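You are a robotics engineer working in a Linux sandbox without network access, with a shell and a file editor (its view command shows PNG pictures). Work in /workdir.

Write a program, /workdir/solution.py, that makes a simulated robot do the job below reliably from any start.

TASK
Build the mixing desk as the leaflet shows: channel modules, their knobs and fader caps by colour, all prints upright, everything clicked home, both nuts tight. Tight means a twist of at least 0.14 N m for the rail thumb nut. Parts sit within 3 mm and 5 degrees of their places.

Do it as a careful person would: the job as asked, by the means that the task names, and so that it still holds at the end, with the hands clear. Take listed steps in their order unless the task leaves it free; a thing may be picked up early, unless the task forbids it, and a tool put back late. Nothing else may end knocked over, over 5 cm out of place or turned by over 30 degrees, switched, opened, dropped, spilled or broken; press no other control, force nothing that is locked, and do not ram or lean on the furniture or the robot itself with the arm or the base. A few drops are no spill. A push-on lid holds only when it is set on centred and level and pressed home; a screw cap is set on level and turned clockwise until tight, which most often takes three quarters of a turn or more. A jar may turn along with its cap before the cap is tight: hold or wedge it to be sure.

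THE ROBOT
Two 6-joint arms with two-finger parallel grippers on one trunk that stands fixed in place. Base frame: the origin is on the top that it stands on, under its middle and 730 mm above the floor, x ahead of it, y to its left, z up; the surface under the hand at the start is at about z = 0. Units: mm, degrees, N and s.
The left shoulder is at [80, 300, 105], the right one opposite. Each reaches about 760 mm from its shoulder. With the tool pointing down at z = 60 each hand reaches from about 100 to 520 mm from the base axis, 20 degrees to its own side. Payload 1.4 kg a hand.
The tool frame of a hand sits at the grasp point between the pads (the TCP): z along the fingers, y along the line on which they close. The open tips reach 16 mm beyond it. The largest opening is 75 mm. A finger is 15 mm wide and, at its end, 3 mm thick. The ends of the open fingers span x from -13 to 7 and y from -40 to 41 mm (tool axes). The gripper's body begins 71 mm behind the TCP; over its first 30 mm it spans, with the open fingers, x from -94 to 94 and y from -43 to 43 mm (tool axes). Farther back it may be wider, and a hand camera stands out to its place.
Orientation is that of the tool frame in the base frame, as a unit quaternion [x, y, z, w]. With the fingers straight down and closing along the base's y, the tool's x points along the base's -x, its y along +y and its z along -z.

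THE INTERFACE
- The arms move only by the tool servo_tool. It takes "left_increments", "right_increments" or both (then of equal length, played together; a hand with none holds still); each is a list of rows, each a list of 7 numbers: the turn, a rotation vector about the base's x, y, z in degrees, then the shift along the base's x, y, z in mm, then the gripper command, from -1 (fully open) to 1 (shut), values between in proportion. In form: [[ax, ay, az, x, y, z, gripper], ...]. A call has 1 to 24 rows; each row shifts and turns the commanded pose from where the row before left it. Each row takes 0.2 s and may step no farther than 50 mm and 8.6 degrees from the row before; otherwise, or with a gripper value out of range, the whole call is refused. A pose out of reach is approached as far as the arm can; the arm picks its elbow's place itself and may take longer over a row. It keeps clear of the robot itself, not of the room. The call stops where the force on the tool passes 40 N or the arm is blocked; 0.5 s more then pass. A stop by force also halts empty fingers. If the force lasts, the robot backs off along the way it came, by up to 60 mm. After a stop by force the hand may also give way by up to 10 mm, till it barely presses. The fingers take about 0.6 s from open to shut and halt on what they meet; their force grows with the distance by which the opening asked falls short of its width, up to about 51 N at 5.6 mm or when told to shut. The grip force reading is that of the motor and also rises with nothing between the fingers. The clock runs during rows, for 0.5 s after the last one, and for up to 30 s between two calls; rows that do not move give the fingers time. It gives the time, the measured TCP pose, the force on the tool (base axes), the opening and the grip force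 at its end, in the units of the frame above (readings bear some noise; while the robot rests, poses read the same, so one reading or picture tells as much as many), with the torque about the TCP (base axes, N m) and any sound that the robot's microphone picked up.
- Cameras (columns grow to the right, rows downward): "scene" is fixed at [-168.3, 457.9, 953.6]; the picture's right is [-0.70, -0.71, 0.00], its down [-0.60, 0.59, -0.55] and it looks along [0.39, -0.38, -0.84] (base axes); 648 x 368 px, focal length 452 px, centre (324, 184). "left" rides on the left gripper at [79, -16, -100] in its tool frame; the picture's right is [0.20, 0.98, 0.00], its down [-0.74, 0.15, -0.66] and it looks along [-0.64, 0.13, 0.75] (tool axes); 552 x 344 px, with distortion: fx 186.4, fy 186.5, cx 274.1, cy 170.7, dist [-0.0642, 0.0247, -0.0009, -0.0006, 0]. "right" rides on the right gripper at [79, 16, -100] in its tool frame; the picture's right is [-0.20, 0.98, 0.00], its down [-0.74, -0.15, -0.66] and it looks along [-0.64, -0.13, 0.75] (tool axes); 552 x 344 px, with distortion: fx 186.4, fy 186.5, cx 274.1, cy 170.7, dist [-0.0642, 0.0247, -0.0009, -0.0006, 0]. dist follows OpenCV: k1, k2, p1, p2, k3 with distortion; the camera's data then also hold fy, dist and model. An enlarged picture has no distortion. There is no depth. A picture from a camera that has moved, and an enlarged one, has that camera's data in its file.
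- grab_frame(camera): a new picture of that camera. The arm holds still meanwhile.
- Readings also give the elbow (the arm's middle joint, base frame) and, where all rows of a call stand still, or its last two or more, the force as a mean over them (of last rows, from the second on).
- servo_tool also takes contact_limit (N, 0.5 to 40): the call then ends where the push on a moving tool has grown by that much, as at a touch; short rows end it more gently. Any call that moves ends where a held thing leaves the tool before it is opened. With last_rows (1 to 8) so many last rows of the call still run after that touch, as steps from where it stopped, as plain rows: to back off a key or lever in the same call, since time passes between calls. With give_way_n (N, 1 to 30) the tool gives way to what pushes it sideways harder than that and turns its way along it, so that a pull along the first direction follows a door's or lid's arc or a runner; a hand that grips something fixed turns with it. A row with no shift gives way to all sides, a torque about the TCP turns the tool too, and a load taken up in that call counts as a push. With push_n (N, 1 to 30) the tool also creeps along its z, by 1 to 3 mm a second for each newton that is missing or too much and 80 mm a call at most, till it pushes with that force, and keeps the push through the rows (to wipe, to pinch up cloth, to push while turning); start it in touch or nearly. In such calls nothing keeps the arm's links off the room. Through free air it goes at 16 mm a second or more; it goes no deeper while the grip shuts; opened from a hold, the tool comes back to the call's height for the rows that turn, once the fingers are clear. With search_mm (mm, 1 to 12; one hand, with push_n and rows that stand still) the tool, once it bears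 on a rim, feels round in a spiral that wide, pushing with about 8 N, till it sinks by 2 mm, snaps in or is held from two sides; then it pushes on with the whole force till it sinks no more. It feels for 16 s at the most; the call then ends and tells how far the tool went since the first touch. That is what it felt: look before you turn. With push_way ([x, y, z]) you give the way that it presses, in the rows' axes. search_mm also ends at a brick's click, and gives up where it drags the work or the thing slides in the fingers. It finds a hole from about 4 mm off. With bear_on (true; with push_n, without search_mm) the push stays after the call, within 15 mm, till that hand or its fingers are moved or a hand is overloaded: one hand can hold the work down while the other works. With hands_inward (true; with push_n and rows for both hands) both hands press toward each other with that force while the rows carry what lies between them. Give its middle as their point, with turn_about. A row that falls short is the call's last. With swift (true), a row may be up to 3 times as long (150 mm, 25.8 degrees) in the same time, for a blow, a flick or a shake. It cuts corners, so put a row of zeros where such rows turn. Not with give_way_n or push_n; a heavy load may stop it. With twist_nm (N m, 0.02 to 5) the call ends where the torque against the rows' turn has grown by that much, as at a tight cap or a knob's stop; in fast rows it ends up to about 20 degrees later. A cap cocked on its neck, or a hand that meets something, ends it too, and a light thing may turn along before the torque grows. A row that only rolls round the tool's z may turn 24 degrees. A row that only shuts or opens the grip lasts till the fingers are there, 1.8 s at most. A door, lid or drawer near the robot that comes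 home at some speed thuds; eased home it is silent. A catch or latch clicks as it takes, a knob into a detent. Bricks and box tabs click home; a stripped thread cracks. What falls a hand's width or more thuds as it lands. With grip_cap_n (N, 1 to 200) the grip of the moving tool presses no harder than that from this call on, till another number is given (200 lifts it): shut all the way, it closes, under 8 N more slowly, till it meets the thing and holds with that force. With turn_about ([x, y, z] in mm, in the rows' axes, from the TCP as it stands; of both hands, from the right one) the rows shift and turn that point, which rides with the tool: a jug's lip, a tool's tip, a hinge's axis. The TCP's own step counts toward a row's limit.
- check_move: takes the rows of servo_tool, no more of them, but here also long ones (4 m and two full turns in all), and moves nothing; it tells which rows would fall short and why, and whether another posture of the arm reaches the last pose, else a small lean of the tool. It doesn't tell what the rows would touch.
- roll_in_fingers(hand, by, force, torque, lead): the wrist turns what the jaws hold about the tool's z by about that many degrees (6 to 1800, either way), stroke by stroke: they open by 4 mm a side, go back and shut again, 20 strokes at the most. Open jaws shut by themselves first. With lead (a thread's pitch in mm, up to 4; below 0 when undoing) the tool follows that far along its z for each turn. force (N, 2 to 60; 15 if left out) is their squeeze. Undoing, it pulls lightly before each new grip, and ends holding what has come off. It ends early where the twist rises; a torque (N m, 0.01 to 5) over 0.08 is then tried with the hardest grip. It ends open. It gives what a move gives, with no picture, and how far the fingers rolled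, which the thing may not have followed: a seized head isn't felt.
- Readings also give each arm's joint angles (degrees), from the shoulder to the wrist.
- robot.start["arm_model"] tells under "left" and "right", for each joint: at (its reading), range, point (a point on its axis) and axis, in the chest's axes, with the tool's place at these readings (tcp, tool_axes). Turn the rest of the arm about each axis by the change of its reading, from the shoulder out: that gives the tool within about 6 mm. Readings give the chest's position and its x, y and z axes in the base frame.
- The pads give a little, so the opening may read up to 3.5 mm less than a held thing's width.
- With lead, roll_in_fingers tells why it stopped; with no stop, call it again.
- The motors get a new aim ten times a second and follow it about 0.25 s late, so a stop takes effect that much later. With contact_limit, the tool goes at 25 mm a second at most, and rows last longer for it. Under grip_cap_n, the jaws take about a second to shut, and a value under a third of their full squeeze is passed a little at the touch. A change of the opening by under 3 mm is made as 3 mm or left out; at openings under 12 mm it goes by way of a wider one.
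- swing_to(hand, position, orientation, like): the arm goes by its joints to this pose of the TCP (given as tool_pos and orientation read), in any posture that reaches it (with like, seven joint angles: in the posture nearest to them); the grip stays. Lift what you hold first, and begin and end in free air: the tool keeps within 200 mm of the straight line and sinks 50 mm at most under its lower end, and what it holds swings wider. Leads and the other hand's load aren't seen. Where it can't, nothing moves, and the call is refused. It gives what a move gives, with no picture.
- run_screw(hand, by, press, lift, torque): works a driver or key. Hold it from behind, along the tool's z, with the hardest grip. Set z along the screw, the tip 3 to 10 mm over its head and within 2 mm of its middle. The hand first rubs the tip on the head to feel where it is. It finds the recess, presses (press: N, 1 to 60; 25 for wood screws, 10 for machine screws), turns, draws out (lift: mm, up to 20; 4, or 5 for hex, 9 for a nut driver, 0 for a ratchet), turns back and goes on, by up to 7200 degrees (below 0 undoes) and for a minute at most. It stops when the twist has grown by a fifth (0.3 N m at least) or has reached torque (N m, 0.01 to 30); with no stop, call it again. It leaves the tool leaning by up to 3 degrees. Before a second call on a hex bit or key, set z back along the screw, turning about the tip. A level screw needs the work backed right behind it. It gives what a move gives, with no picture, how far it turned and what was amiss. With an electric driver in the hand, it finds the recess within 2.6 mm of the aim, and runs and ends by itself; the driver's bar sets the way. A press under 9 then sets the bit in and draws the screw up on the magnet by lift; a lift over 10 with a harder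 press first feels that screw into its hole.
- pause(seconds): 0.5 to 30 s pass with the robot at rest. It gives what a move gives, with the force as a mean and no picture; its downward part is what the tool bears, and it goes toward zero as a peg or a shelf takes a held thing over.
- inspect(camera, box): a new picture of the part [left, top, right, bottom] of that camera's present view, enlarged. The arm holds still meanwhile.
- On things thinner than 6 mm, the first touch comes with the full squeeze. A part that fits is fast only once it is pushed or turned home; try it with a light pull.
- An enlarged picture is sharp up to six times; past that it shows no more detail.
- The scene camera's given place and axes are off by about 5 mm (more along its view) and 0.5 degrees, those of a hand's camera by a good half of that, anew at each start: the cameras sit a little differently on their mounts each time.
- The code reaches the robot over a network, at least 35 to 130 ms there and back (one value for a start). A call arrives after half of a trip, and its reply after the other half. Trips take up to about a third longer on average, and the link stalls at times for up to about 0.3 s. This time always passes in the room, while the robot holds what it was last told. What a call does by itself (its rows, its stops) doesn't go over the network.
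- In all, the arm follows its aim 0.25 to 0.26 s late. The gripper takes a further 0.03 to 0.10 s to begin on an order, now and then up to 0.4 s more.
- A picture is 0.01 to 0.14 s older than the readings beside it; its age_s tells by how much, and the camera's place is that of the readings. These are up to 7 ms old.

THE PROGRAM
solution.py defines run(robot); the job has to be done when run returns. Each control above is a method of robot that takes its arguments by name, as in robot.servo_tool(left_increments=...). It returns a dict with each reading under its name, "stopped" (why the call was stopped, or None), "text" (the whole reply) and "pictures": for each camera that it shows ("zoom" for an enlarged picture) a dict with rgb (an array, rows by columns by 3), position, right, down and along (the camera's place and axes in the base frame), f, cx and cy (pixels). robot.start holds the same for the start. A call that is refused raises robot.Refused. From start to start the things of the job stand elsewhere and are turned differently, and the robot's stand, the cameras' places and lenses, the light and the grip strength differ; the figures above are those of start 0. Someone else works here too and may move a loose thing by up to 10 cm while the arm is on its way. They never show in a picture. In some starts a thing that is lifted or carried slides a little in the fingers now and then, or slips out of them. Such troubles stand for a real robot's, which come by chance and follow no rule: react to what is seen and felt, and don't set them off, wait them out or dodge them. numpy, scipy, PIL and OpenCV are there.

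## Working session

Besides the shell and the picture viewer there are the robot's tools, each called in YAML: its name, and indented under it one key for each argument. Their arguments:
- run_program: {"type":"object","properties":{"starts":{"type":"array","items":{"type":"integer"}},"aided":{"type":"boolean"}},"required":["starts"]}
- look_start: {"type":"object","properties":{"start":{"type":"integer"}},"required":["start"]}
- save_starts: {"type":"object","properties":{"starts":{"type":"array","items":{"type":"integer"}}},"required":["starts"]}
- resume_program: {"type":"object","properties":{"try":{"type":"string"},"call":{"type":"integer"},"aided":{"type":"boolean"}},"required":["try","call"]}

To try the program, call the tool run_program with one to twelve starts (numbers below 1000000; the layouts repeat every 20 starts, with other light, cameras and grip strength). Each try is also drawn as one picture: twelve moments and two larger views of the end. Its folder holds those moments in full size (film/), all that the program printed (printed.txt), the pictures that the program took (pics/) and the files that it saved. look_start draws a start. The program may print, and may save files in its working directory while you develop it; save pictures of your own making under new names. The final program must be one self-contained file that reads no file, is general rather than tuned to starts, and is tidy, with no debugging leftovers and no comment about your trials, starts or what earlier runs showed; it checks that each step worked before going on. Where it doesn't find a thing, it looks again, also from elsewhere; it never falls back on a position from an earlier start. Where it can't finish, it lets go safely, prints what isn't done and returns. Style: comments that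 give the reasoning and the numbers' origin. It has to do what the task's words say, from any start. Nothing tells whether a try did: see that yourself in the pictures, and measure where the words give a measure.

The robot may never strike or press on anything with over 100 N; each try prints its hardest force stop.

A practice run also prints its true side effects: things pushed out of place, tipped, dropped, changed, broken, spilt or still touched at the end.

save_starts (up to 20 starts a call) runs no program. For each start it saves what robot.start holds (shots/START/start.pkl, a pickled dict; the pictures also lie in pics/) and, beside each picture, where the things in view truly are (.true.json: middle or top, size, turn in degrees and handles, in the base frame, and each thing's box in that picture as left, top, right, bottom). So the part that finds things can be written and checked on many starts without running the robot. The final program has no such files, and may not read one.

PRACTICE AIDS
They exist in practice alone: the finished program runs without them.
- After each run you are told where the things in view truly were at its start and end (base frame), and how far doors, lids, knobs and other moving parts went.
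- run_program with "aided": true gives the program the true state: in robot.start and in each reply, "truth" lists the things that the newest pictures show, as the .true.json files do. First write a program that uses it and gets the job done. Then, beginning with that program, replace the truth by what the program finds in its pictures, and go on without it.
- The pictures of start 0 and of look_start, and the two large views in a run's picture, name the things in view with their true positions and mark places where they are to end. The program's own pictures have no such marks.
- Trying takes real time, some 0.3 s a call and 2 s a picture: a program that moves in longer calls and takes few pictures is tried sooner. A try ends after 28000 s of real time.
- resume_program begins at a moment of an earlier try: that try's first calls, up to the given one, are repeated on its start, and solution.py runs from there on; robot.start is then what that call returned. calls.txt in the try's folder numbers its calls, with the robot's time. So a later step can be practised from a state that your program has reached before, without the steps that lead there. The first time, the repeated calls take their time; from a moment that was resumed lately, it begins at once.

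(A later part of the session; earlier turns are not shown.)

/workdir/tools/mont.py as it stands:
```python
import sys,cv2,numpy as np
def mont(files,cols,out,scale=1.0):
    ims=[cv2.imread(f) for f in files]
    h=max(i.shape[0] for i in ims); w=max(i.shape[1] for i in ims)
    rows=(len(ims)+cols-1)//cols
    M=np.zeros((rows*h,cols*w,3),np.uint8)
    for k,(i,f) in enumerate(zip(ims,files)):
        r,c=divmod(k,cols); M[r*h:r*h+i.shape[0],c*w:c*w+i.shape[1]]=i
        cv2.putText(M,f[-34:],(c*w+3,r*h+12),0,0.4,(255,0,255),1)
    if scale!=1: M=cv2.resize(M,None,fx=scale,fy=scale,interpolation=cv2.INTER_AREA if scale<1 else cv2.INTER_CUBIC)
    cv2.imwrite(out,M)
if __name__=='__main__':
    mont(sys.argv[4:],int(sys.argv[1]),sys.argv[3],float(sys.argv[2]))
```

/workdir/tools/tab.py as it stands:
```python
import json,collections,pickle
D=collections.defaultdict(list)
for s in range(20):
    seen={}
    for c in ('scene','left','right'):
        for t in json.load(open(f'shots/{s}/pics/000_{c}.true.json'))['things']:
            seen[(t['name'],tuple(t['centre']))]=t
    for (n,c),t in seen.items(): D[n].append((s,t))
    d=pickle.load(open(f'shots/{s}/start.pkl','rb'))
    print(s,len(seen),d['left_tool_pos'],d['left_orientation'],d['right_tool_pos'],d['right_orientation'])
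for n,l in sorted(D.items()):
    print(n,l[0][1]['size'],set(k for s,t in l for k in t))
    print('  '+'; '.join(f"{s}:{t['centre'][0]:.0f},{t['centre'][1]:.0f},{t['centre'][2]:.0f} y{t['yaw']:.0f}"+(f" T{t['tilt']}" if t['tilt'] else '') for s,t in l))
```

View /workdir/view/a.png

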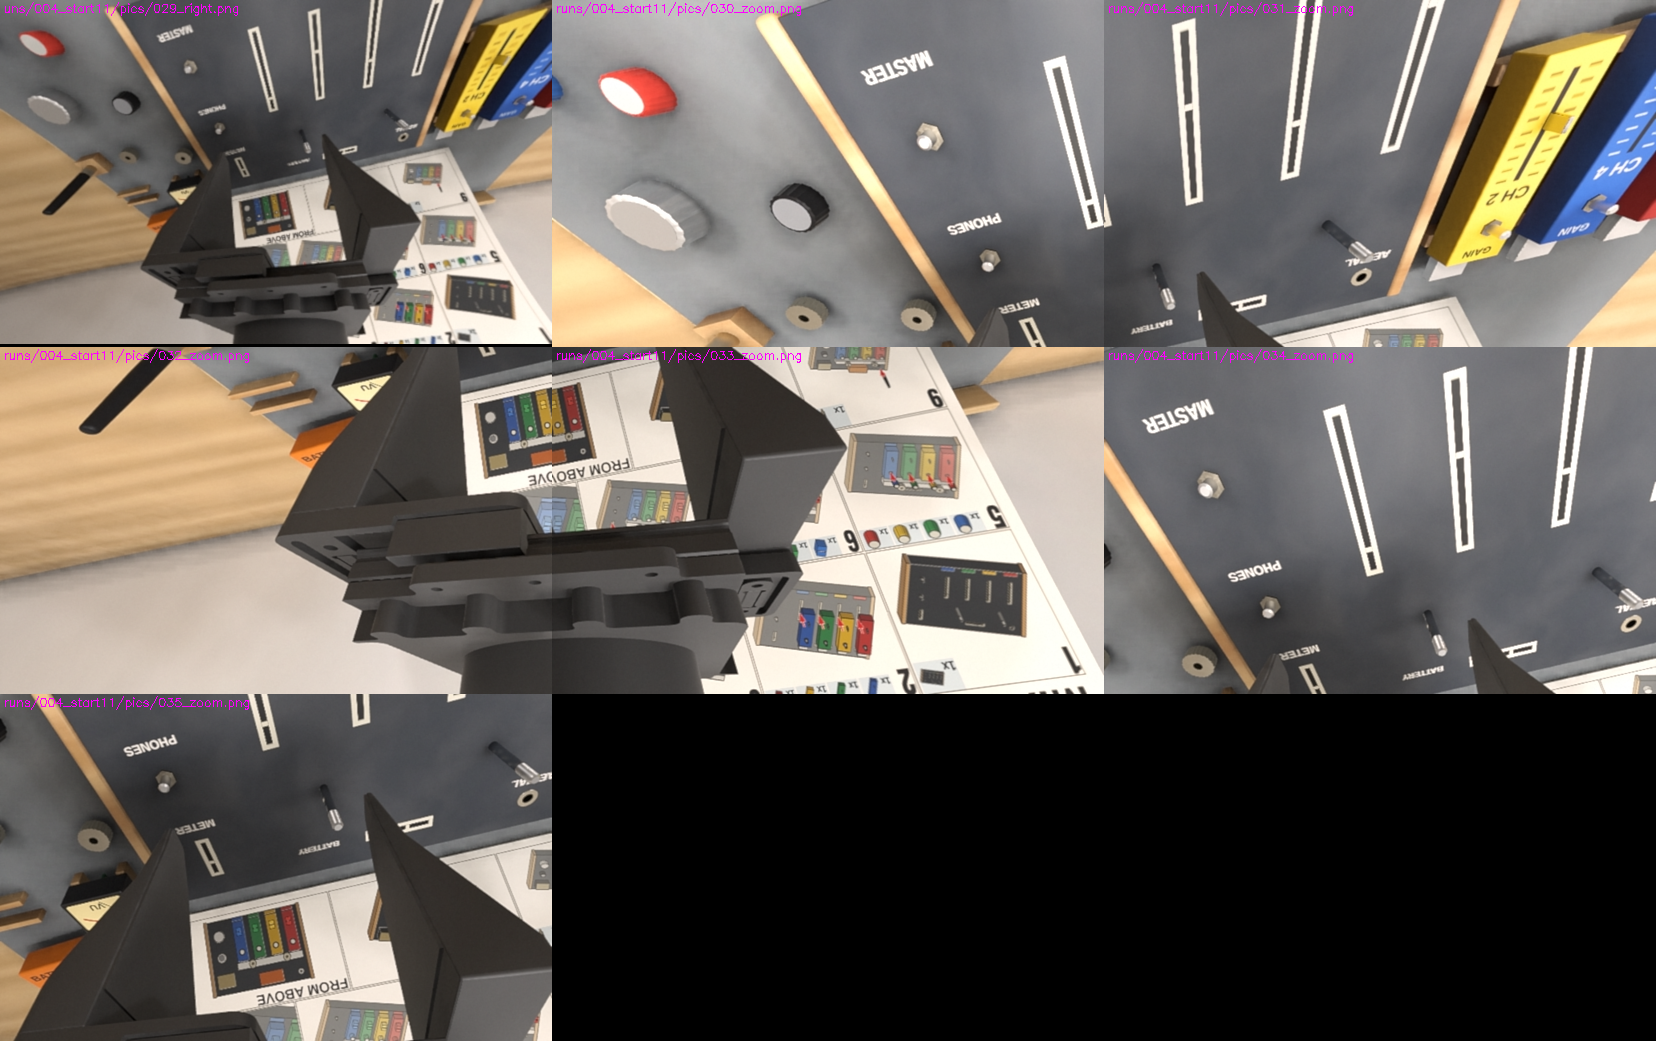

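View /workdir/view/b.png

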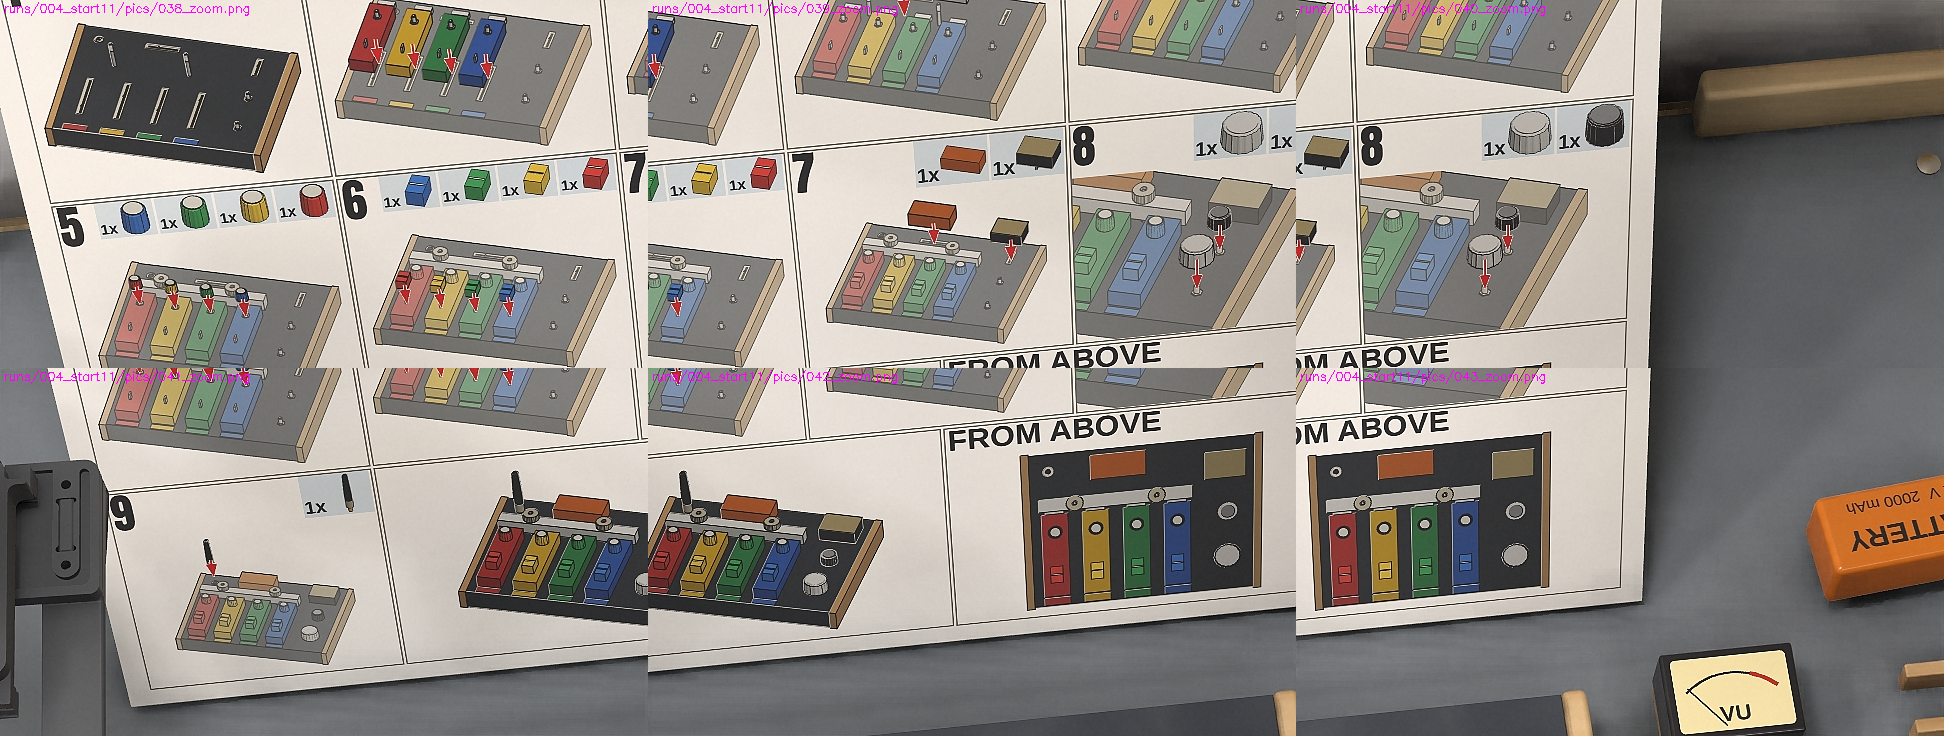

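```bash
cd /workdir; mkdir -p src
cat > tools/kinfit.py <<'E'
import pickle,numpy as np
for s in (0,10,14):
  d=pickle.load(open(f'/workdir/shots/{s}/start.pkl','rb'))
  for h in ('left','right'):
    m=d['arm_model'][h]; P=np.array(m['point']);A=np.array(m['axis']);T=np.array(m['tcp']);X=np.array(m['tool_axes'])
    z=X[2]; 
    print(s,h,m['at'],'L1',np.linalg.norm(P[3]-P[1]).round(2),'L2',np.linalg.norm(P[4]-P[3]).round(2),'j4->j5',((P[5]-P[4])@z).round(2),'j6 in tool',(X@(P[6]-T)).round(2),'j5 in tool',(X@(P[5]-T)).round(2),'j4',(X@(P[4]-T)).round(2), (X@A[6]).round(4))
    print('  ',{k:(np.round(v,1) if k in('position',) else v) for k,v in d['pictures'][h].items() if k in('f','fy','cx','cy','dist')}, d['chest position'])
from scipy.spatial.transform import Rotation as Rt
for s in range(0,20,3):
  d=pickle.load(open(f'/workdir/shots/{s}/start.pkl','rb'))
  for h in ('left','right'):
    m=d['arm_model'][h]; X=np.array(m['tool_axes']); p=d['pictures'][h]
    print(s,h,(X@(p['position']-np.array(d[h+'_tool_pos']))).round(1),(X@p['right']).round(3),(X@p['along']).round(3),p['f'],p['cx'],p['cy'],p['rgb'].shape,d['pictures']['scene']['rgb'].shape)
E
python3 tools/kinfit.py
```

```text
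0 left [0.27, 24.62, 0.0, 76.64, 78.4, 89.88, 0.41] L1 264.01 L2 252.24 j4->j5 73.94 j6 in tool [-4.3980e+01  2.0000e-02 -1.3095e+02] j5 in tool [ -83.48   -0.25 -166.31] j4 [-4.4020e+01 -1.1000e-01 -2.4025e+02] [-0.  0. -1.]
   {'f': 186.4, 'cx': 274.1, 'cy': 170.7, 'fy': 186.5, 'dist': array([-0.0642,  0.0247, -0.0009, -0.0006,  0.    ])} [0.0, 0.1, 104.9]
0 right [0.19, 24.85, 0.0, 72.85, 82.23, 89.79, 0.3] L1 264.02 L2 252.31 j4->j5 73.94 j6 in tool [-4.3950e+01  7.0000e-02 -1.3095e+02] j5 in tool [ -83.48    0.28 -166.31] j4 [ -43.97    0.38 -240.25] [0. 0. 1.]
   {'f': 186.4, 'cx': 274.1, 'cy': 170.7, 'fy': 186.5, 'dist': array([-0.0642,  0.0247, -0.0009, -0.0006,  0.    ])} [0.0, 0.1, 104.9]
10 left [0.27, 24.58, 0.0, 76.86, 78.22, 89.81, 0.38] L1 264.02 L2 252.21 j4->j5 74.04 j6 in tool [-4.3990e+01 -3.0000e-02 -1.3104e+02] j5 in tool [ -83.5    -0.32 -166.31] j4 [ -43.94   -0.3  -240.35] [-0.e+00 -1.e-04 -1.e+00]
   {'f': 186.4, 'cx': 274.1, 'cy': 170.7, 'fy': 186.5, 'dist': array([-0.0642,  0.0247, -0.0009, -0.0006,  0.    ])} [0.0, -0.1, 104.9]
10 right [-54.49, 2.24, 0.0, 100.97, 76.47, 90.48, -54.29] L1 264.0 L2 252.28 j4->j5 74.02 j6 in tool [ -44.04   -0.   -131.05] j5 in tool [ -67.03  -32.06 -166.33] j4 [ -43.55   -0.35 -240.35] [-0.000e+00  1.000e-04  9.999e-01]
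   {'f': 186.4, 'cx': 274.1, 'cy': 170.7, 'fy': 186.5, 'dist': array([-0.0642,  0.0247, -0.0009, -0.0006,  0.    ])} [0.0, -0.1, 104.9]
14 left [0.25, 24.64, 0.0, 75.3, 79.82, 89.8, 0.3] L1 264.01 L2 252.26 j4->j5 73.97 j6 in tool [-4.4050e+01  1.0000e-02 -1.3102e+02] j5 in tool [-8.3500e+01 -1.5000e-01 -1.6635e+02] j4 [ -44.01   -0.28 -240.32] [-0.  0. -1.]
   {'f': 186.4, 'cx': 274.1, 'cy': 170.7, 'fy': 186.5, 'dist': array([-0.0642,  0.0247, -0.0009, -0.0006,  0.    ])} [0.0, 0.0, 104.9]
14 right [-59.01, 1.17, 0.0, 102.18, 76.61, 90.52, -58.97] L1 264.05 L2 252.26 j4->j5 74.02 j6 in tool [-4.4010e+01  6.0000e-02 -1.3105e+02] j5 in tool [ -64.36  -33.81 -166.33] j4 [ -43.38   -0.31 -240.35] [-0.     -0.      1.0001]
   {'f': 186.4, 'cx': 274.1, 'cy': 170.7, 'fy': 186.5, 'dist': array([-0.0642,  0.0247, -0.0009, -0.0006,  0.    ])} [0.0, 0.0, 104.9]
0 left [  78.4  -16.8 -100.8] [ 0.203  0.979 -0.   ] [-0.642  0.133  0.755] 186.4 274.1 170.7 (344, 552, 3) (368, 648, 3)
0 right [  78.4   16.  -100.1] [-0.203  0.979  0.   ] [-0.642 -0.133  0.755] 186.4 274.1 170.7 (344, 552, 3) (368, 648, 3)
3 left [  79.1  -16.8 -100.7] [0.203 0.979 0.   ] [-0.644  0.133  0.754] 186.4 274.1 170.7 (344, 552, 3) (368, 648, 3)
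3 right [  78.5   15.7 -100.3] [-0.203  0.979 -0.   ] [-0.643 -0.133  0.754] 186.4 274.1 170.7 (344, 552, 3) (368, 648, 3)
6 left [  78.4  -16.6 -100.5] [ 0.204  0.979 -0.001] [-0.643  0.135  0.754] 186.4 274.1 170.7 (344, 552, 3) (368, 648, 3)
6 right [  77.9   16.1 -100.3] [-0.202  0.979 -0.001] [-0.644 -0.132  0.754] 186.4 274.1 170.7 (344, 552, 3) (368, 648, 3)
9 left [  79.2  -16.2 -101. ] [ 0.204  0.979 -0.001] [-0.643  0.135  0.754] 186.4 274.1 170.7 (344, 552, 3) (368, 648, 3)
9 right [  79.6   16.5 -100.3] [-0.202  0.979 -0.001] [-0.643 -0.132  0.754] 186.4 274.1 170.7 (344, 552, 3) (368, 648, 3)
12 left [  79.1  -16.2 -100.5] [ 0.203  0.979 -0.001] [-0.644  0.134  0.753] 186.4 274.1 170.7 (344, 552, 3) (368, 648, 3)
12 right [  79.2   15.9 -100.2] [-0.202  0.979 -0.001] [-0.644 -0.132  0.754] 186.4 274.1 170.7 (344, 552, 3) (368, 648, 3)
15 left [  78.3  -16.5 -100.7] [0.202 0.979 0.001] [-0.643  0.132  0.755] 186.4 274.1 170.7 (344, 552, 3) (368, 648, 3)
15 right [  78.4   16.5 -100.5] [-0.204  0.979  0.001] [-0.643 -0.135  0.754] 186.4 274.1 170.7 (344, 552, 3) (368, 648, 3)
18 left [  78.4  -15.8 -101. ] [ 0.203  0.979 -0.   ] [-0.642  0.133  0.755] 186.4 274.1 170.7 (344, 552, 3) (368, 648, 3)
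18 right [  79.    17.  -100.1] [-0.203  0.979  0.   ] [-0.643 -0.133  0.755] 186.4 274.1 170.7 (344, 552, 3) (368, 648, 3)
```

```bash
cd /workdir; mkdir -p dev; cat > dev/k0.py <<'E'
import numpy as np, pickle, time
from scipy.spatial.transform import Rotation as Rot
def Rx(a): a=np.radians(a);c,s=np.cos(a),np.sin(a);return np.array([[1,0,0],[0,c,-s],[0,s,c]])
def Ry(a): a=np.radians(a);c,s=np.cos(a),np.sin(a);return np.array([[c,0,s],[0,1,0],[-s,0,c]])
def Rz(a): a=np.radians(a);c,s=np.cos(a),np.sin(a);return np.array([[c,-s,0],[s,c,0],[0,0,1]])
def pose(R=None,p=(0,0,0)):
    T=np.eye(4);T[:3,3]=p
    if R is not None:T[:3,:3]=R
    return T
def inv(T): return pose(T[:3,:3].T,-T[:3,:3].T@T[:3,3])
def rv(R): return np.degrees(Rot.from_matrix(R).as_rotvec())
def rm(v): return Rot.from_rotvec(np.radians(v)).as_matrix()
SIDE={'left':1,'right':-1}
def canon(h,j):
    q=np.array([j[0],j[1],j[3],j[4],j[5]-90,j[6]],float)
    if h=='left': q[[0,4,5]]*=-1
    return q
def fk(h,q):
    R=Rz(q[0]);p=np.array([60,300*SIDE[h],105.])+R@[20,0,0]
    R=R@Ry(q[1]);p=p+R@[0,0,264]
    R=R@Ry(q[2]);p=p+R@[-60,0,245]
    R=R@Ry(q[3]);p=p+R@[0,0,74]
    R=R@Rx(q[4])@Rz(q[5]);p=p+R@[44,0,166.3]
    return pose(R,p)
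LO=np.array([-148,-88,2,-88,-88,-118.]);HI=np.array([148,118,175,88,88,118.])
def ik(h,T):
    R=T[:3,:3];w=T[:3,3]-R@[44,0,166.3]-[60,300*SIDE[h],105]
    a1=np.degrees(np.arctan2(w[1],w[0]));M=Rz(-a1)@R
    a5=np.degrees(np.arcsin(np.clip(-M[1,2],-1,1)));pit=np.degrees(np.arctan2(M[0,2],M[2,2]))%360
    a6=np.degrees(np.arctan2(M[1,0],M[1,1]))
    r=np.hypot(w[0],w[1])-20-74*np.sin(np.radians(pit));z=w[2]-74*np.cos(np.radians(pit))
    L2=np.hypot(245,60);c=(r*r+z*z-264**2-L2**2)/(2*264*L2)
    if abs(c)>1:return None
    e=np.arccos(c);a2=np.degrees(np.arctan2(r,z)-np.arctan2(L2*np.sin(e),264+L2*np.cos(e)))
    a3=np.degrees(e+np.arctan2(60,245))
    return np.array([a1,a2,a3,pit-a2-a3,a5,a6])
def ok(q,m=2): return q is not None and (q>LO+m).all() and (q<HI-m).all()
DOWN=Ry(180)
def tp(p,yaw=0,pitch=0,side=0):
    return pose(Rz(yaw)@Ry(-pitch)@Rx(side)@DOWN,p)
class Bot:
    def __init__(s,robot):
        s.r=robot;s.last=robot.start;s.log=[];s.grip={'left':-1,'right':-1}
        s.cmd={h:s.read(h) for h in SIDE};s.t0=time.time()
    def q(s,h): return canon(h,s.last[h+'_joint angles'])
    def read(s,h): return pose(Rot.from_quat(s.last[h+'_orientation']).as_matrix(),s.last[h+'_tool_pos'])
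    def rows(s,h,rows,**k):
        for i in range(0,len(rows),24):
            s.last=s.r.servo_tool(**{h+'_increments':[list(map(float,r)) for r in rows[i:i+24]]},**k)
            for r in rows[i:i+24]:
                s.cmd[h]=pose(rm(r[:3])@s.cmd[h][:3,:3],s.cmd[h][:3,3]+r[3:6])
            if s.last['stopped']: print('STOP',s.last['stopped']);break
        return s.last
    def line(s,h,T,mm=25,deg=7,**k):
        A=s.cmd[h];d=T[:3,3]-A[:3,3];w=rv(T[:3,:3]@A[:3,:3].T)
        n=int(max(1,np.ceil(np.linalg.norm(d)/mm),np.ceil(np.linalg.norm(w)/deg)))
        return s.rows(h,[np.r_[w/n,d/n,s.grip[h]]]*n,**k)
    def joint(s,h,T,**k):
        a=ik(h,s.cmd[h]);b=ik(h,T);assert ok(b,1),b
        n=1
        while True:
            P=[fk(h,a+(b-a)*i/n) for i in range(n+1)]
            rows=[np.r_[rv(B[:3,:3]@A[:3,:3].T),B[:3,3]-A[:3,3],s.grip[h]] for A,B in zip(P,P[1:])]
            if max(max(np.linalg.norm(r[:3])/8,np.linalg.norm(r[3:6])/35) for r in rows)<1:break
            n+=1
        return s.rows(h,rows,**k)
    def err(s,h):
        M=s.read(h);C=s.cmd[h]
        return np.r_[M[:3,3]-C[:3,3],rv(M[:3,:3]@C[:3,:3].T)].round(1)
    def snap(s,h,box=None,tag=''):
        r=s.r.grab_frame(camera=h) if box is None else s.r.inspect(camera=h,box=[float(b) for b in box])
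        p=list(r['pictures'].values())[0]
        s.log.append(dict(cam=h,box=box,pic=p,last={k:v for k,v in s.last.items() if k not in('pictures','text')},cmd=dict(s.cmd),tag=tag,truth=r.get('truth')))
        return p
    def save(s): pickle.dump(s.log,open('log.pkl','wb'));print('real',time.time()-s.t0)
E
cat > solution.py <<'E'
import sys;sys.path.insert(0,'/workdir/dev')
from k0 import *
np.set_printoptions(suppress=True,linewidth=200,precision=2)
def run(robot):
    b=Bot(robot);rng=np.random.default_rng(1)
    for h in ('right','left'):
        sg=SIDE[h]
        print(h,inv(b.read(h))@fk(h,b.q(h)))
        b.joint(h,tp([330,250*sg,150],0,10))
        n=0
        while n<36:
            p=[rng.uniform(200,400),sg*rng.uniform(-60,330),rng.uniform(140,260)]
            if p[0]>350 and abs(p[1])<240: continue
            T=tp(p,rng.uniform(-120,120),rng.uniform(-10,40),rng.uniform(-30,30));q=ik(h,T)
            if not ok(q,4):continue
            C=T@[79,0,-100,1];al=T[:3,:3]@[-.64,.13*sg,.75]
            d=np.array([340,0,40])-C[:3]
            if d@al/np.linalg.norm(d)<0.88 or np.linalg.norm(d)>400:continue
            a=ik(h,b.cmd[h])
            P=[fk(h,a+(q-a)*t) for t in np.linspace(0,1,10)]
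            if min(min(x[2,3],(x@[79,0,-100,1])[2]) for x in P)<135 or max(x[0,3] for x in P)>400:continue
            t=time.time();b.joint(h,T);t1=time.time();b.snap(h);n+=1
            print(h,q.round(),'dq',(b.q(h)-q).round(1),b.err(h),b.last[h+'_ft_force'],round(t1-t,2),round(time.time()-t1,2))
        b.joint(h,tp([330,330*sg,150],0,10))
    b.save()
E
```

```text
(no output)
```

run_program:
  starts: [11,31]

```text
start 11: the program ran to its end; ended at 171 s after 148 calls; force stops 0; side effects: none; picture: runs/005_start11/film.png
truly, at the start (base frame, mm): module clamp rail middle [101.0, 62.0, 10.0], turned 91.0 degrees; red channel module middle [379.0, 346.0, 34.0], turned -90.0 degrees; red channel knob middle [223.0, -213.0, 19.0], turned -90.0 degrees; red fader cap middle [214.0, 218.0, 18.0], turned 177.0 degrees; green channel module middle [379.0, 407.0, 34.0], turned -90.0 degrees; yellow channel module middle [379.0, 224.0, 34.0], turned -90.0 degrees; green channel knob middle [165.0, -156.0, 19.0], turned 11.0 degrees; green fader cap middle [199.0, 271.0, 18.0], turned 21.0 degrees; blue channel module middle [379.0, 285.0, 34.0], turned -90.0 degrees; blue channel knob middle [207.0, -258.0, 19.0], turned 10.0 degrees; yellow channel knob middle [222.0, -352.0, 9.0], turned 5.0 degrees; rail thumb nut middle [377.0, -163.0, 18.0], turned -122.0 degrees; rail thumb nut middle [353.0, -235.0, 18.0], turned -90.0 degrees; level meter module middle [433.0, -183.0, 29.0], turned -90.0 degrees; plug-in battery pack middle [498.0, -264.0, 29.0], turned 96.0 degrees; stub aerial middle [353.0, -295.0, 59.0], turned -90.0 degrees
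truly, at the end (base frame, mm): module clamp rail middle [101.0, 62.0, 10.0], turned 91.0 degrees; red channel module middle [379.0, 346.0, 34.0], turned -90.0 degrees; red channel knob middle [223.0, -213.0, 19.0], turned -90.0 degrees; red fader cap middle [214.0, 218.0, 18.0], turned 177.0 degrees; green channel module middle [379.0, 407.0, 34.0], turned -90.0 degrees; yellow channel module middle [379.0, 224.0, 34.0], turned -90.0 degrees; green channel knob middle [165.0, -156.0, 19.0], turned 11.0 degrees; green fader cap middle [199.0, 271.0, 18.0], turned 21.0 degrees; yellow fader cap middle [257.0, 384.0, 18.0], turned 39.0 degrees; blue channel module middle [379.0, 285.0, 34.0], turned -90.0 degrees; blue channel knob middle [207.0, -258.0, 19.0], turned 10.0 degrees; blue fader cap middle [197.0, 355.0, 18.0], turned -100.0 degrees; yellow channel knob middle [222.0, -352.0, 9.0], turned 5.0 degrees; rail thumb nut middle [377.0, -163.0, 18.0], turned -122.0 degrees; rail thumb nut middle [353.0, -235.0, 18.0], turned -90.0 degrees; level meter module middle [433.0, -183.0, 29.0], turned -90.0 degrees
22. 102.  74.   5.  30.] dq [ 0.   0.2 -0.2  0.  -0.2 -0.1] [ 0.8  0.2  0.3  0.1 -0.1  0.1] [0.9, 0.3, 1.0] 0.72 0.65
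left [-24. -21. 112.  75.  12.  27.] dq [-0.3  0.2 -0.1 -0.2 -0.1 -0.1] [ 1.1 -1.1  0.3  0.  -0.2 -0. ] [0.3, 0.4, 0.8] 0.83 0.67
left [-26.  -7. 107.  74.  26.  78.] dq [ 0.1  0.1 -0.1  0.1 -0.1 -0.1] [ 0.2  0.4 -0.3  0.2  0.1  0.2] [-0.9, 0.5, 0.1] 1.31 0.91
left [-68.  12.  87.  68. -28. -15.] dq [ 0.1 -0.3  0.4 -0.2  0.5  0.3] [-0.8  1.  -0.5 -0.1  0.4 -0.3] [-1.0, 2.4, -0.4] 1.5 1.05
left [-19.   7.  90.  71.  25.  -2.] dq [ 0.1  0.3 -0.4  0.2  0.1  0.2] [ 0.7 -0.3  0.3 -0.   0.1 -0.1] [0.2, 0.1, -0.8] 1.29 0.81
left [-16.  -7.  97.  72.  26.  54.] dq [0.1 0.1 0.1 0.  0.1 0.1] [-0.   0.7 -0.5  0.1  0.1  0. ] [1.0, -0.4, 1.3] 1.23 0.85
left [-50.  17.  75.  83.   9. -31.] dq [-0.2 -0.2  0.5 -0.8  0.  -0.1] [-0.1 -1.7 -0.7 -0.5 -0.3 -0.1] [-0.5, 1.1, -1.0] 1.42 0.86
left [-68.   2.  86.  68. -11. -12.] dq [-0.1  0.1 -0.2  0.1  0.1 -0.1] [-0.8 -0.5 -0.  -0.1  0.1 -0. ] [0.5, -2.1, 0.8] 1.1 0.61
left [ -68.    9.   88.   63.  -31. -101.] dq [ 0.  -0.2  0.3 -0.3  0.   0. ] [-0.1 -0.  -0.4 -0.2 -0.  -0. ] [0.8, -1.9, 1.2] 1.5 0.83
left [-61. -20. 114.  56. -15.  26.] dq [-0.1  0.1 -0.1  0.3 -0.2 -0.3] [-0.5  0.2 -0.   0.1  0.1  0.2] [0.0, -1.1, -0.1] 1.99 1.11
left [-25.  -3. 103.  62.  20.  40.] dq [-0.  -0.4  0.2  0.1 -0.   0.1] [-1.1  0.1  0.7 -0.  -0.  -0.1] [-0.9, -0.3, -0.7] 0.88 0.71
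left [-72.  -2. 104.  77. -36. -42.] dq [ 0.3 -0.7  0.7 -0.9  0.3  0.8] [ 0.6  0.6 -0.5 -0.4  0.1 -0.4] [1.2, -0.6, -0.1] 1.17 0.8
left [-46.  -1.  94.  81.  -7.  -7.] dq [-0.  -0.3  0.2 -0.1 -0.1  0.1] [-0.3  0.7 -0.  -0.1 -0.2 -0. ] [-0.8, 0.0, -1.5] 0.74 0.71
left [-55. -15. 108.  73. -22.  50.] dq [ 0.1 -0.  -0.2  0.3  0.5 -0.4] [-1.1 -0.2  0.4 -0.3  0.3  0.4] [0.5, -1.2, 1.1] 1.24 1.0
left [-53.  18.  81.  56. -13. -67.] dq [-0.1 -0.2  0.2 -0.1 -0.1  0.1] [-0.7  0.3  0.4  0.1 -0.2 -0.1] [-0.9, 0.9, -0.7] 1.94 0.76
left [-39.  -2. 100.  67.  32.  20.] dq [-0.1  0.   0.1 -0.2 -0.3 -0.2] [ 0.6 -0.1 -0.9  0.2  0.   0.2] [0.8, -1.1, 0.6] 1.4 0.82
left [-27. -36. 123.  58.  19. -20.] dq [ 0.2 -0.   0.1 -0.1  0.2  0.3] [-0.1  0.6 -0.8  0.   0.1 -0.2] [1.2, -0.8, 0.2] 1.04 0.92
left [-74.  24.  72.  82. -31. -37.] dq [ 0.  -0.3  0.2 -0.3  0.2  0.1] [-0.1 -0.7  0.6 -0.4  0.1  0.1] [-0.2, 1.4, -0.6] 1.11 0.77
left [-61.  17.  74.  75. -18. -87.] dq [-0.1 -0.1  0.2 -0.  -0.1  0.3] [-0.6  0.9 -0.7  0.2 -0.  -0.3] [1.5, -1.2, 1.4] 1.3 0.9
real 164.80627417564392

start 31: the program ran to its end; ended at 170 s after 148 calls; force stops 0; side effects: none; picture: runs/005_start31/film.png
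truly, at the start (base frame, mm): module clamp rail middle [101.0, 62.0, 10.0], turned 91.0 degrees; red channel module middle [379.0, 346.0, 34.0], turned -90.0 degrees; red channel knob middle [223.0, -213.0, 19.0], turned -90.0 degrees; red fader cap middle [214.0, 218.0, 18.0], turned 177.0 degrees; green channel module middle [379.0, 407.0, 34.0], turned -90.0 degrees; yellow channel module middle [379.0, 224.0, 34.0], turned -90.0 degrees; green fader cap middle [199.0, 271.0, 18.0], turned 21.0 degrees; yellow fader cap middle [257.0, 384.0, 18.0], turned 39.0 degrees; blue channel module middle [379.0, 285.0, 34.0], turned -90.0 degrees; blue channel knob middle [207.0, -258.0, 19.0], turned 10.0 degrees; blue fader cap middle [197.0, 355.0, 18.0], turned -100.0 degrees; yellow channel knob middle [222.0, -352.0, 9.0], turned 5.0 degrees; rail thumb nut middle [377.0, -163.0, 18.0], turned -122.0 degrees; rail thumb nut middle [353.0, -235.0, 18.0], turned -90.0 degrees; level meter module middle [433.0, -183.0, 29.0], turned -90.0 degrees; plug-in battery pack middle [498.0, -264.0, 29.0], turned 96.0 degrees
truly, at the end (base frame, mm): module clamp rail middle [101.0, 62.0, 10.0], turned 91.0 degrees; red channel module middle [379.0, 346.0, 34.0], turned -90.0 degrees; red channel knob middle [223.0, -213.0, 19.0], turned -90.0 degrees; red fader cap middle [214.0, 218.0, 18.0], turned 177.0 degrees; green channel module middle [379.0, 407.0, 34.0], turned -90.0 degrees; yellow channel module middle [379.0, 224.0, 34.0], turned -90.0 degrees; green fader cap middle [199.0, 271.0, 18.0], turned 21.0 degrees; yellow fader cap middle [257.0, 384.0, 18.0], turned 39.0 degrees; blue channel module middle [379.0, 285.0, 34.0], turned -90.0 degrees; blue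 channel knob middle [207.0, -258.0, 19.0], turned 10.0 degrees; blue fader cap middle [197.0, 355.0, 18.0], turned -100.0 degrees; yellow channel knob middle [222.0, -352.0, 9.0], turned 5.0 degrees; rail thumb nut middle [377.0, -163.0, 18.0], turned -122.0 degrees; rail thumb nut middle [353.0, -235.0, 18.0], turned -90.0 degrees; level meter module middle [433.0, -183.0, 29.0], turned -90.0 degrees; plug-in battery pack middle [498.0, -264.0, 29.0], turned 96.0 degrees
 -22. 102.  74.   5.  30.] dq [ 0.   0.3 -0.3  0.1 -0.1 -0.1] [ 0.8 -0.3  0.9  0.   0.   0.1] [0.6, 0.4, 0.0] 0.68 0.64
left [-24. -21. 112.  75.  12.  27.] dq [-0.2  0.2 -0.2 -0.  -0.3 -0.1] [ 0.8 -0.1  0.4  0.3 -0.2  0.1] [0.2, -0.2, 0.6] 0.87 0.71
left [-26.  -7. 107.  74.  26.  78.] dq [ 0.1  0.1 -0.4  0.4 -0.2 -0.1] [-0.1  0.7  0.6  0.3  0.2  0.2] [0.0, -0.1, -0.6] 1.25 0.98
left [-68.  12.  87.  68. -28. -15.] dq [-0.   0.1 -0.3  0.2  0.4  0. ] [-1.  -0.8  0.7 -0.2  0.3 -0.2] [-0.3, -0.8, 1.5] 1.66 0.98
left [-19.   7.  90.  71.  25.  -2.] dq [-0.   0.1 -0.1  0.  -0.2 -0.1] [-0.  -0.1  0.1  0.2 -0.1  0. ] [-2.2, 0.8, -1.8] 1.4 0.87
left [-16.  -7.  97.  72.  26.  54.] dq [ 0.   0.3 -0.1  0.1 -0.   0.1] [ 0.4  0.2 -1.   0.1  0.2  0. ] [-0.7, -1.1, -0.7] 1.15 0.76
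left [-50.  17.  75.  83.   9. -31.] dq [-0.2  0.5 -0.5 -0.1  0.3  0.1] [ 0.5 -2.9  0.2 -0.3  0.1 -0.3] [-1.1, 1.8, -1.5] 1.27 0.95
left [-68.   2.  86.  68. -11. -12.] dq [-0.   0.2 -0.2  0.2  0.3 -0.3] [-0.9 -0.7 -0.3 -0.1  0.4  0.2] [-0.4, -2.6, 1.0] 0.97 0.68
left [ -68.    9.   88.   63.  -31. -101.] dq [ 0.1 -0.3  0.3 -0.2  0.   0.3] [ 0.2  1.1  0.1  0.  -0.1 -0.2] [0.1, -0.5, -0.2] 1.5 0.8
left [-61. -20. 114.  56. -15.  26.] dq [ 0.3  0.3 -0.3  0.2  0.  -0. ] [0.9 0.1 0.2 0.1 0.2 0.1] [-0.8, -0.9, 1.2] 1.83 0.99
left [-25.  -3. 103.  62.  20.  40.] dq [ 0.4  0.   0.1 -0.3 -0.   0.2] [ 1.9  1.1 -0.1 -0.1 -0.2  0.2] [0.1, 0.2, -0.2] 0.94 0.71
left [-72.  -2. 104.  77. -36. -42.] dq [ 0.3 -0.1  0.1 -0.5  0.1  0.8] [ 1.3 -0.5 -0.1 -0.2  0.1 -0.4] [0.2, -0.7, 0.4] 1.21 0.76
left [-46.  -1.  94.  81.  -7.  -7.] dq [-0.1  0.1 -0.1 -0.1 -0.2 -0.1] [ 0.7 -0.5  0.1  0.  -0.3  0.1] [-1.2, 1.0, -0.8] 0.72 0.68
left [-55. -15. 108.  73. -22.  50.] dq [ 0.1  0.1 -0.1  0.3  0.3 -0.4] [-0.9  0.6 -0.2 -0.2  0.3  0.4] [0.3, -0.1, 0.8] 1.2 0.89
left [-53.  18.  81.  56. -13. -67.] dq [-0.1 -0.1  0.1  0.3 -0.1 -0.1] [-1.1  0.7 -0.1  0.2  0.1  0. ] [-1.2, 1.7, -0.1] 1.9 0.75
left [-39.  -2. 100.  67.  32.  20.] dq [-0.1 -0.1  0.2 -0.3 -0.1 -0.2] [ 0.  -0.1 -0.6  0.1 -0.   0.2] [0.1, -1.2, 0.4] 1.48 0.81
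left [-27. -36. 123.  58.  19. -20.] dq [0.2 0.1 0.  0.  0.4 0.3] [-0.4  0.1 -0.6 -0.1  0.2 -0.2] [0.6, 0.1, 1.7] 1.06 0.8
left [-74.  24.  72.  82. -31. -37.] dq [ 0.3  0.1 -0.  -0.   0.3  0.2] [ 1.3  0.7 -0.6  0.   0.3  0.1] [0.2, 2.2, -0.6] 1.12 0.79
left [-61.  17.  74.  75. -18. -87.] dq [ 0.  -0.1  0.2 -0.1 -0.2  0.3] [ 0.3  0.9 -0.2  0.1 -0.2 -0.2] [1.3, -1.2, 1.2] 1.25 0.83
real 162.34963488578796
```

```bash
cd /workdir; head -8 runs/005_start11/printed.txt; ls -la --time-style=full-iso runs/005_start*/log.pkl; cat > tools/rect.py <<'E'
import sys,pickle,cv2,numpy as np,json
sys.path.insert(0,'/workdir/dev')
def proj(p,X):
    d=X-p['position'];x=d@p['right'];y=d@p['down'];z=d@p['along'];x=x/z;y=y/z
    if 'dist' in p and p['dist'] is not None:
        k1,k2,p1,p2,k3=p['dist'];r=x*x+y*y;f=1+k1*r+k2*r*r+k3*r**3
        x,y=x*f+2*p1*x*y+p2*(r+2*x*x),y*f+p1*(r+2*y*y)+2*p2*x*y
    return np.stack([x*p['f']+p['cx'],y*p.get('fy',p['f'])+p['cy']],-1)
def load(f):
    p={k:np.array(v) if isinstance(v,list) else v for k,v in json.load(open(f[:-4]+'.json')).items()};p['rgb']=cv2.imread(f)[...,::-1];return p
def rect(p,x0,x1,y0,y1,z,s):
    X,Y=np.meshgrid(np.arange(x1,x0,-1/s),np.arange(y1,y0,-1/s),indexing='ij')
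    uv=proj(p,np.stack([X,Y,X*0+z],-1)).astype(np.float32)
    return cv2.remap(np.ascontiguousarray(p['rgb'][...,::-1]),uv[...,0],uv[...,1],cv2.INTER_CUBIC)
def grid(im,x1,y1,s,st=20):
    im=im.copy()
    for i in range(0,im.shape[0],int(st*s)): cv2.line(im,(0,i),(8,i),(255,0,255));cv2.putText(im,str(round(x1-i/s)),(10,i+4),0,.35,(255,0,255))
    for i in range(0,im.shape[1],int(st*s)): cv2.line(im,(i,0),(i,8),(255,0,255));cv2.putText(im,str(round(y1-i/s)),(i-10,20),0,.35,(255,0,255))
    return im
E
python3 - <<'E'
import sys;sys.path.insert(0,'/workdir/tools')
from rect import *
p=load('/workdir/shots/11/pics/000_scene.png')
cv2.imwrite('/workdir/view/a.png',grid(rect(p,140,680,-380,460,40,2),680,460,2))
E
```

```text
right [[ 1.    0.    0.   -0.13]
 [-0.    1.   -0.   -0.03]
 [-0.    0.    1.   -0.01]
 [ 0.    0.    0.    1.  ]]
right [ 46. -14. 110.  70.   2. -73.] dq [-0.3 -0.   0.1 -0.  -0.3 -0.2] [ 0.2 -0.6 -0.8  0.2  0.2 -0.1] [0.4, 0.9, 0.7] 2.22 1.64
right [ 46.  17.  78.  81.  14. -53.] dq [-0.   0.1 -0.7  0.7 -0.2 -0.1] [-0.6  0.3  2.3  0.   0.3  0.1] [-1.6, -1.5, -1.8] 0.84 0.88
right [ 47.   8.  79.  81. -24.  33.] dq [-0.1  0.3 -0.4  0.6  0.4 -0.3] [ 0.7 -1.5 -0.4 -0.5 -0.1  0.1] [0.4, -0.1, -0.4] 1.86 1.25
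right [ 58.  -1. 101.  79.  22.   6.] dq [-0.1  0.1 -0.1 -0.4  0.1 -0.1] [ 1.9  1.7 -0.1  0.4 -0.3  0. ] [-0.5, -0.7, -0.4] 3.08 1.28
-rw-r--r-- 1 agent agent 41138296 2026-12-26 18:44:43.799475382 +0000 runs/005_start11/log.pkl
-rw-r--r-- 1 agent agent 41138296 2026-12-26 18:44:42.087475310 +0000 runs/005_start31/log.pkl
```

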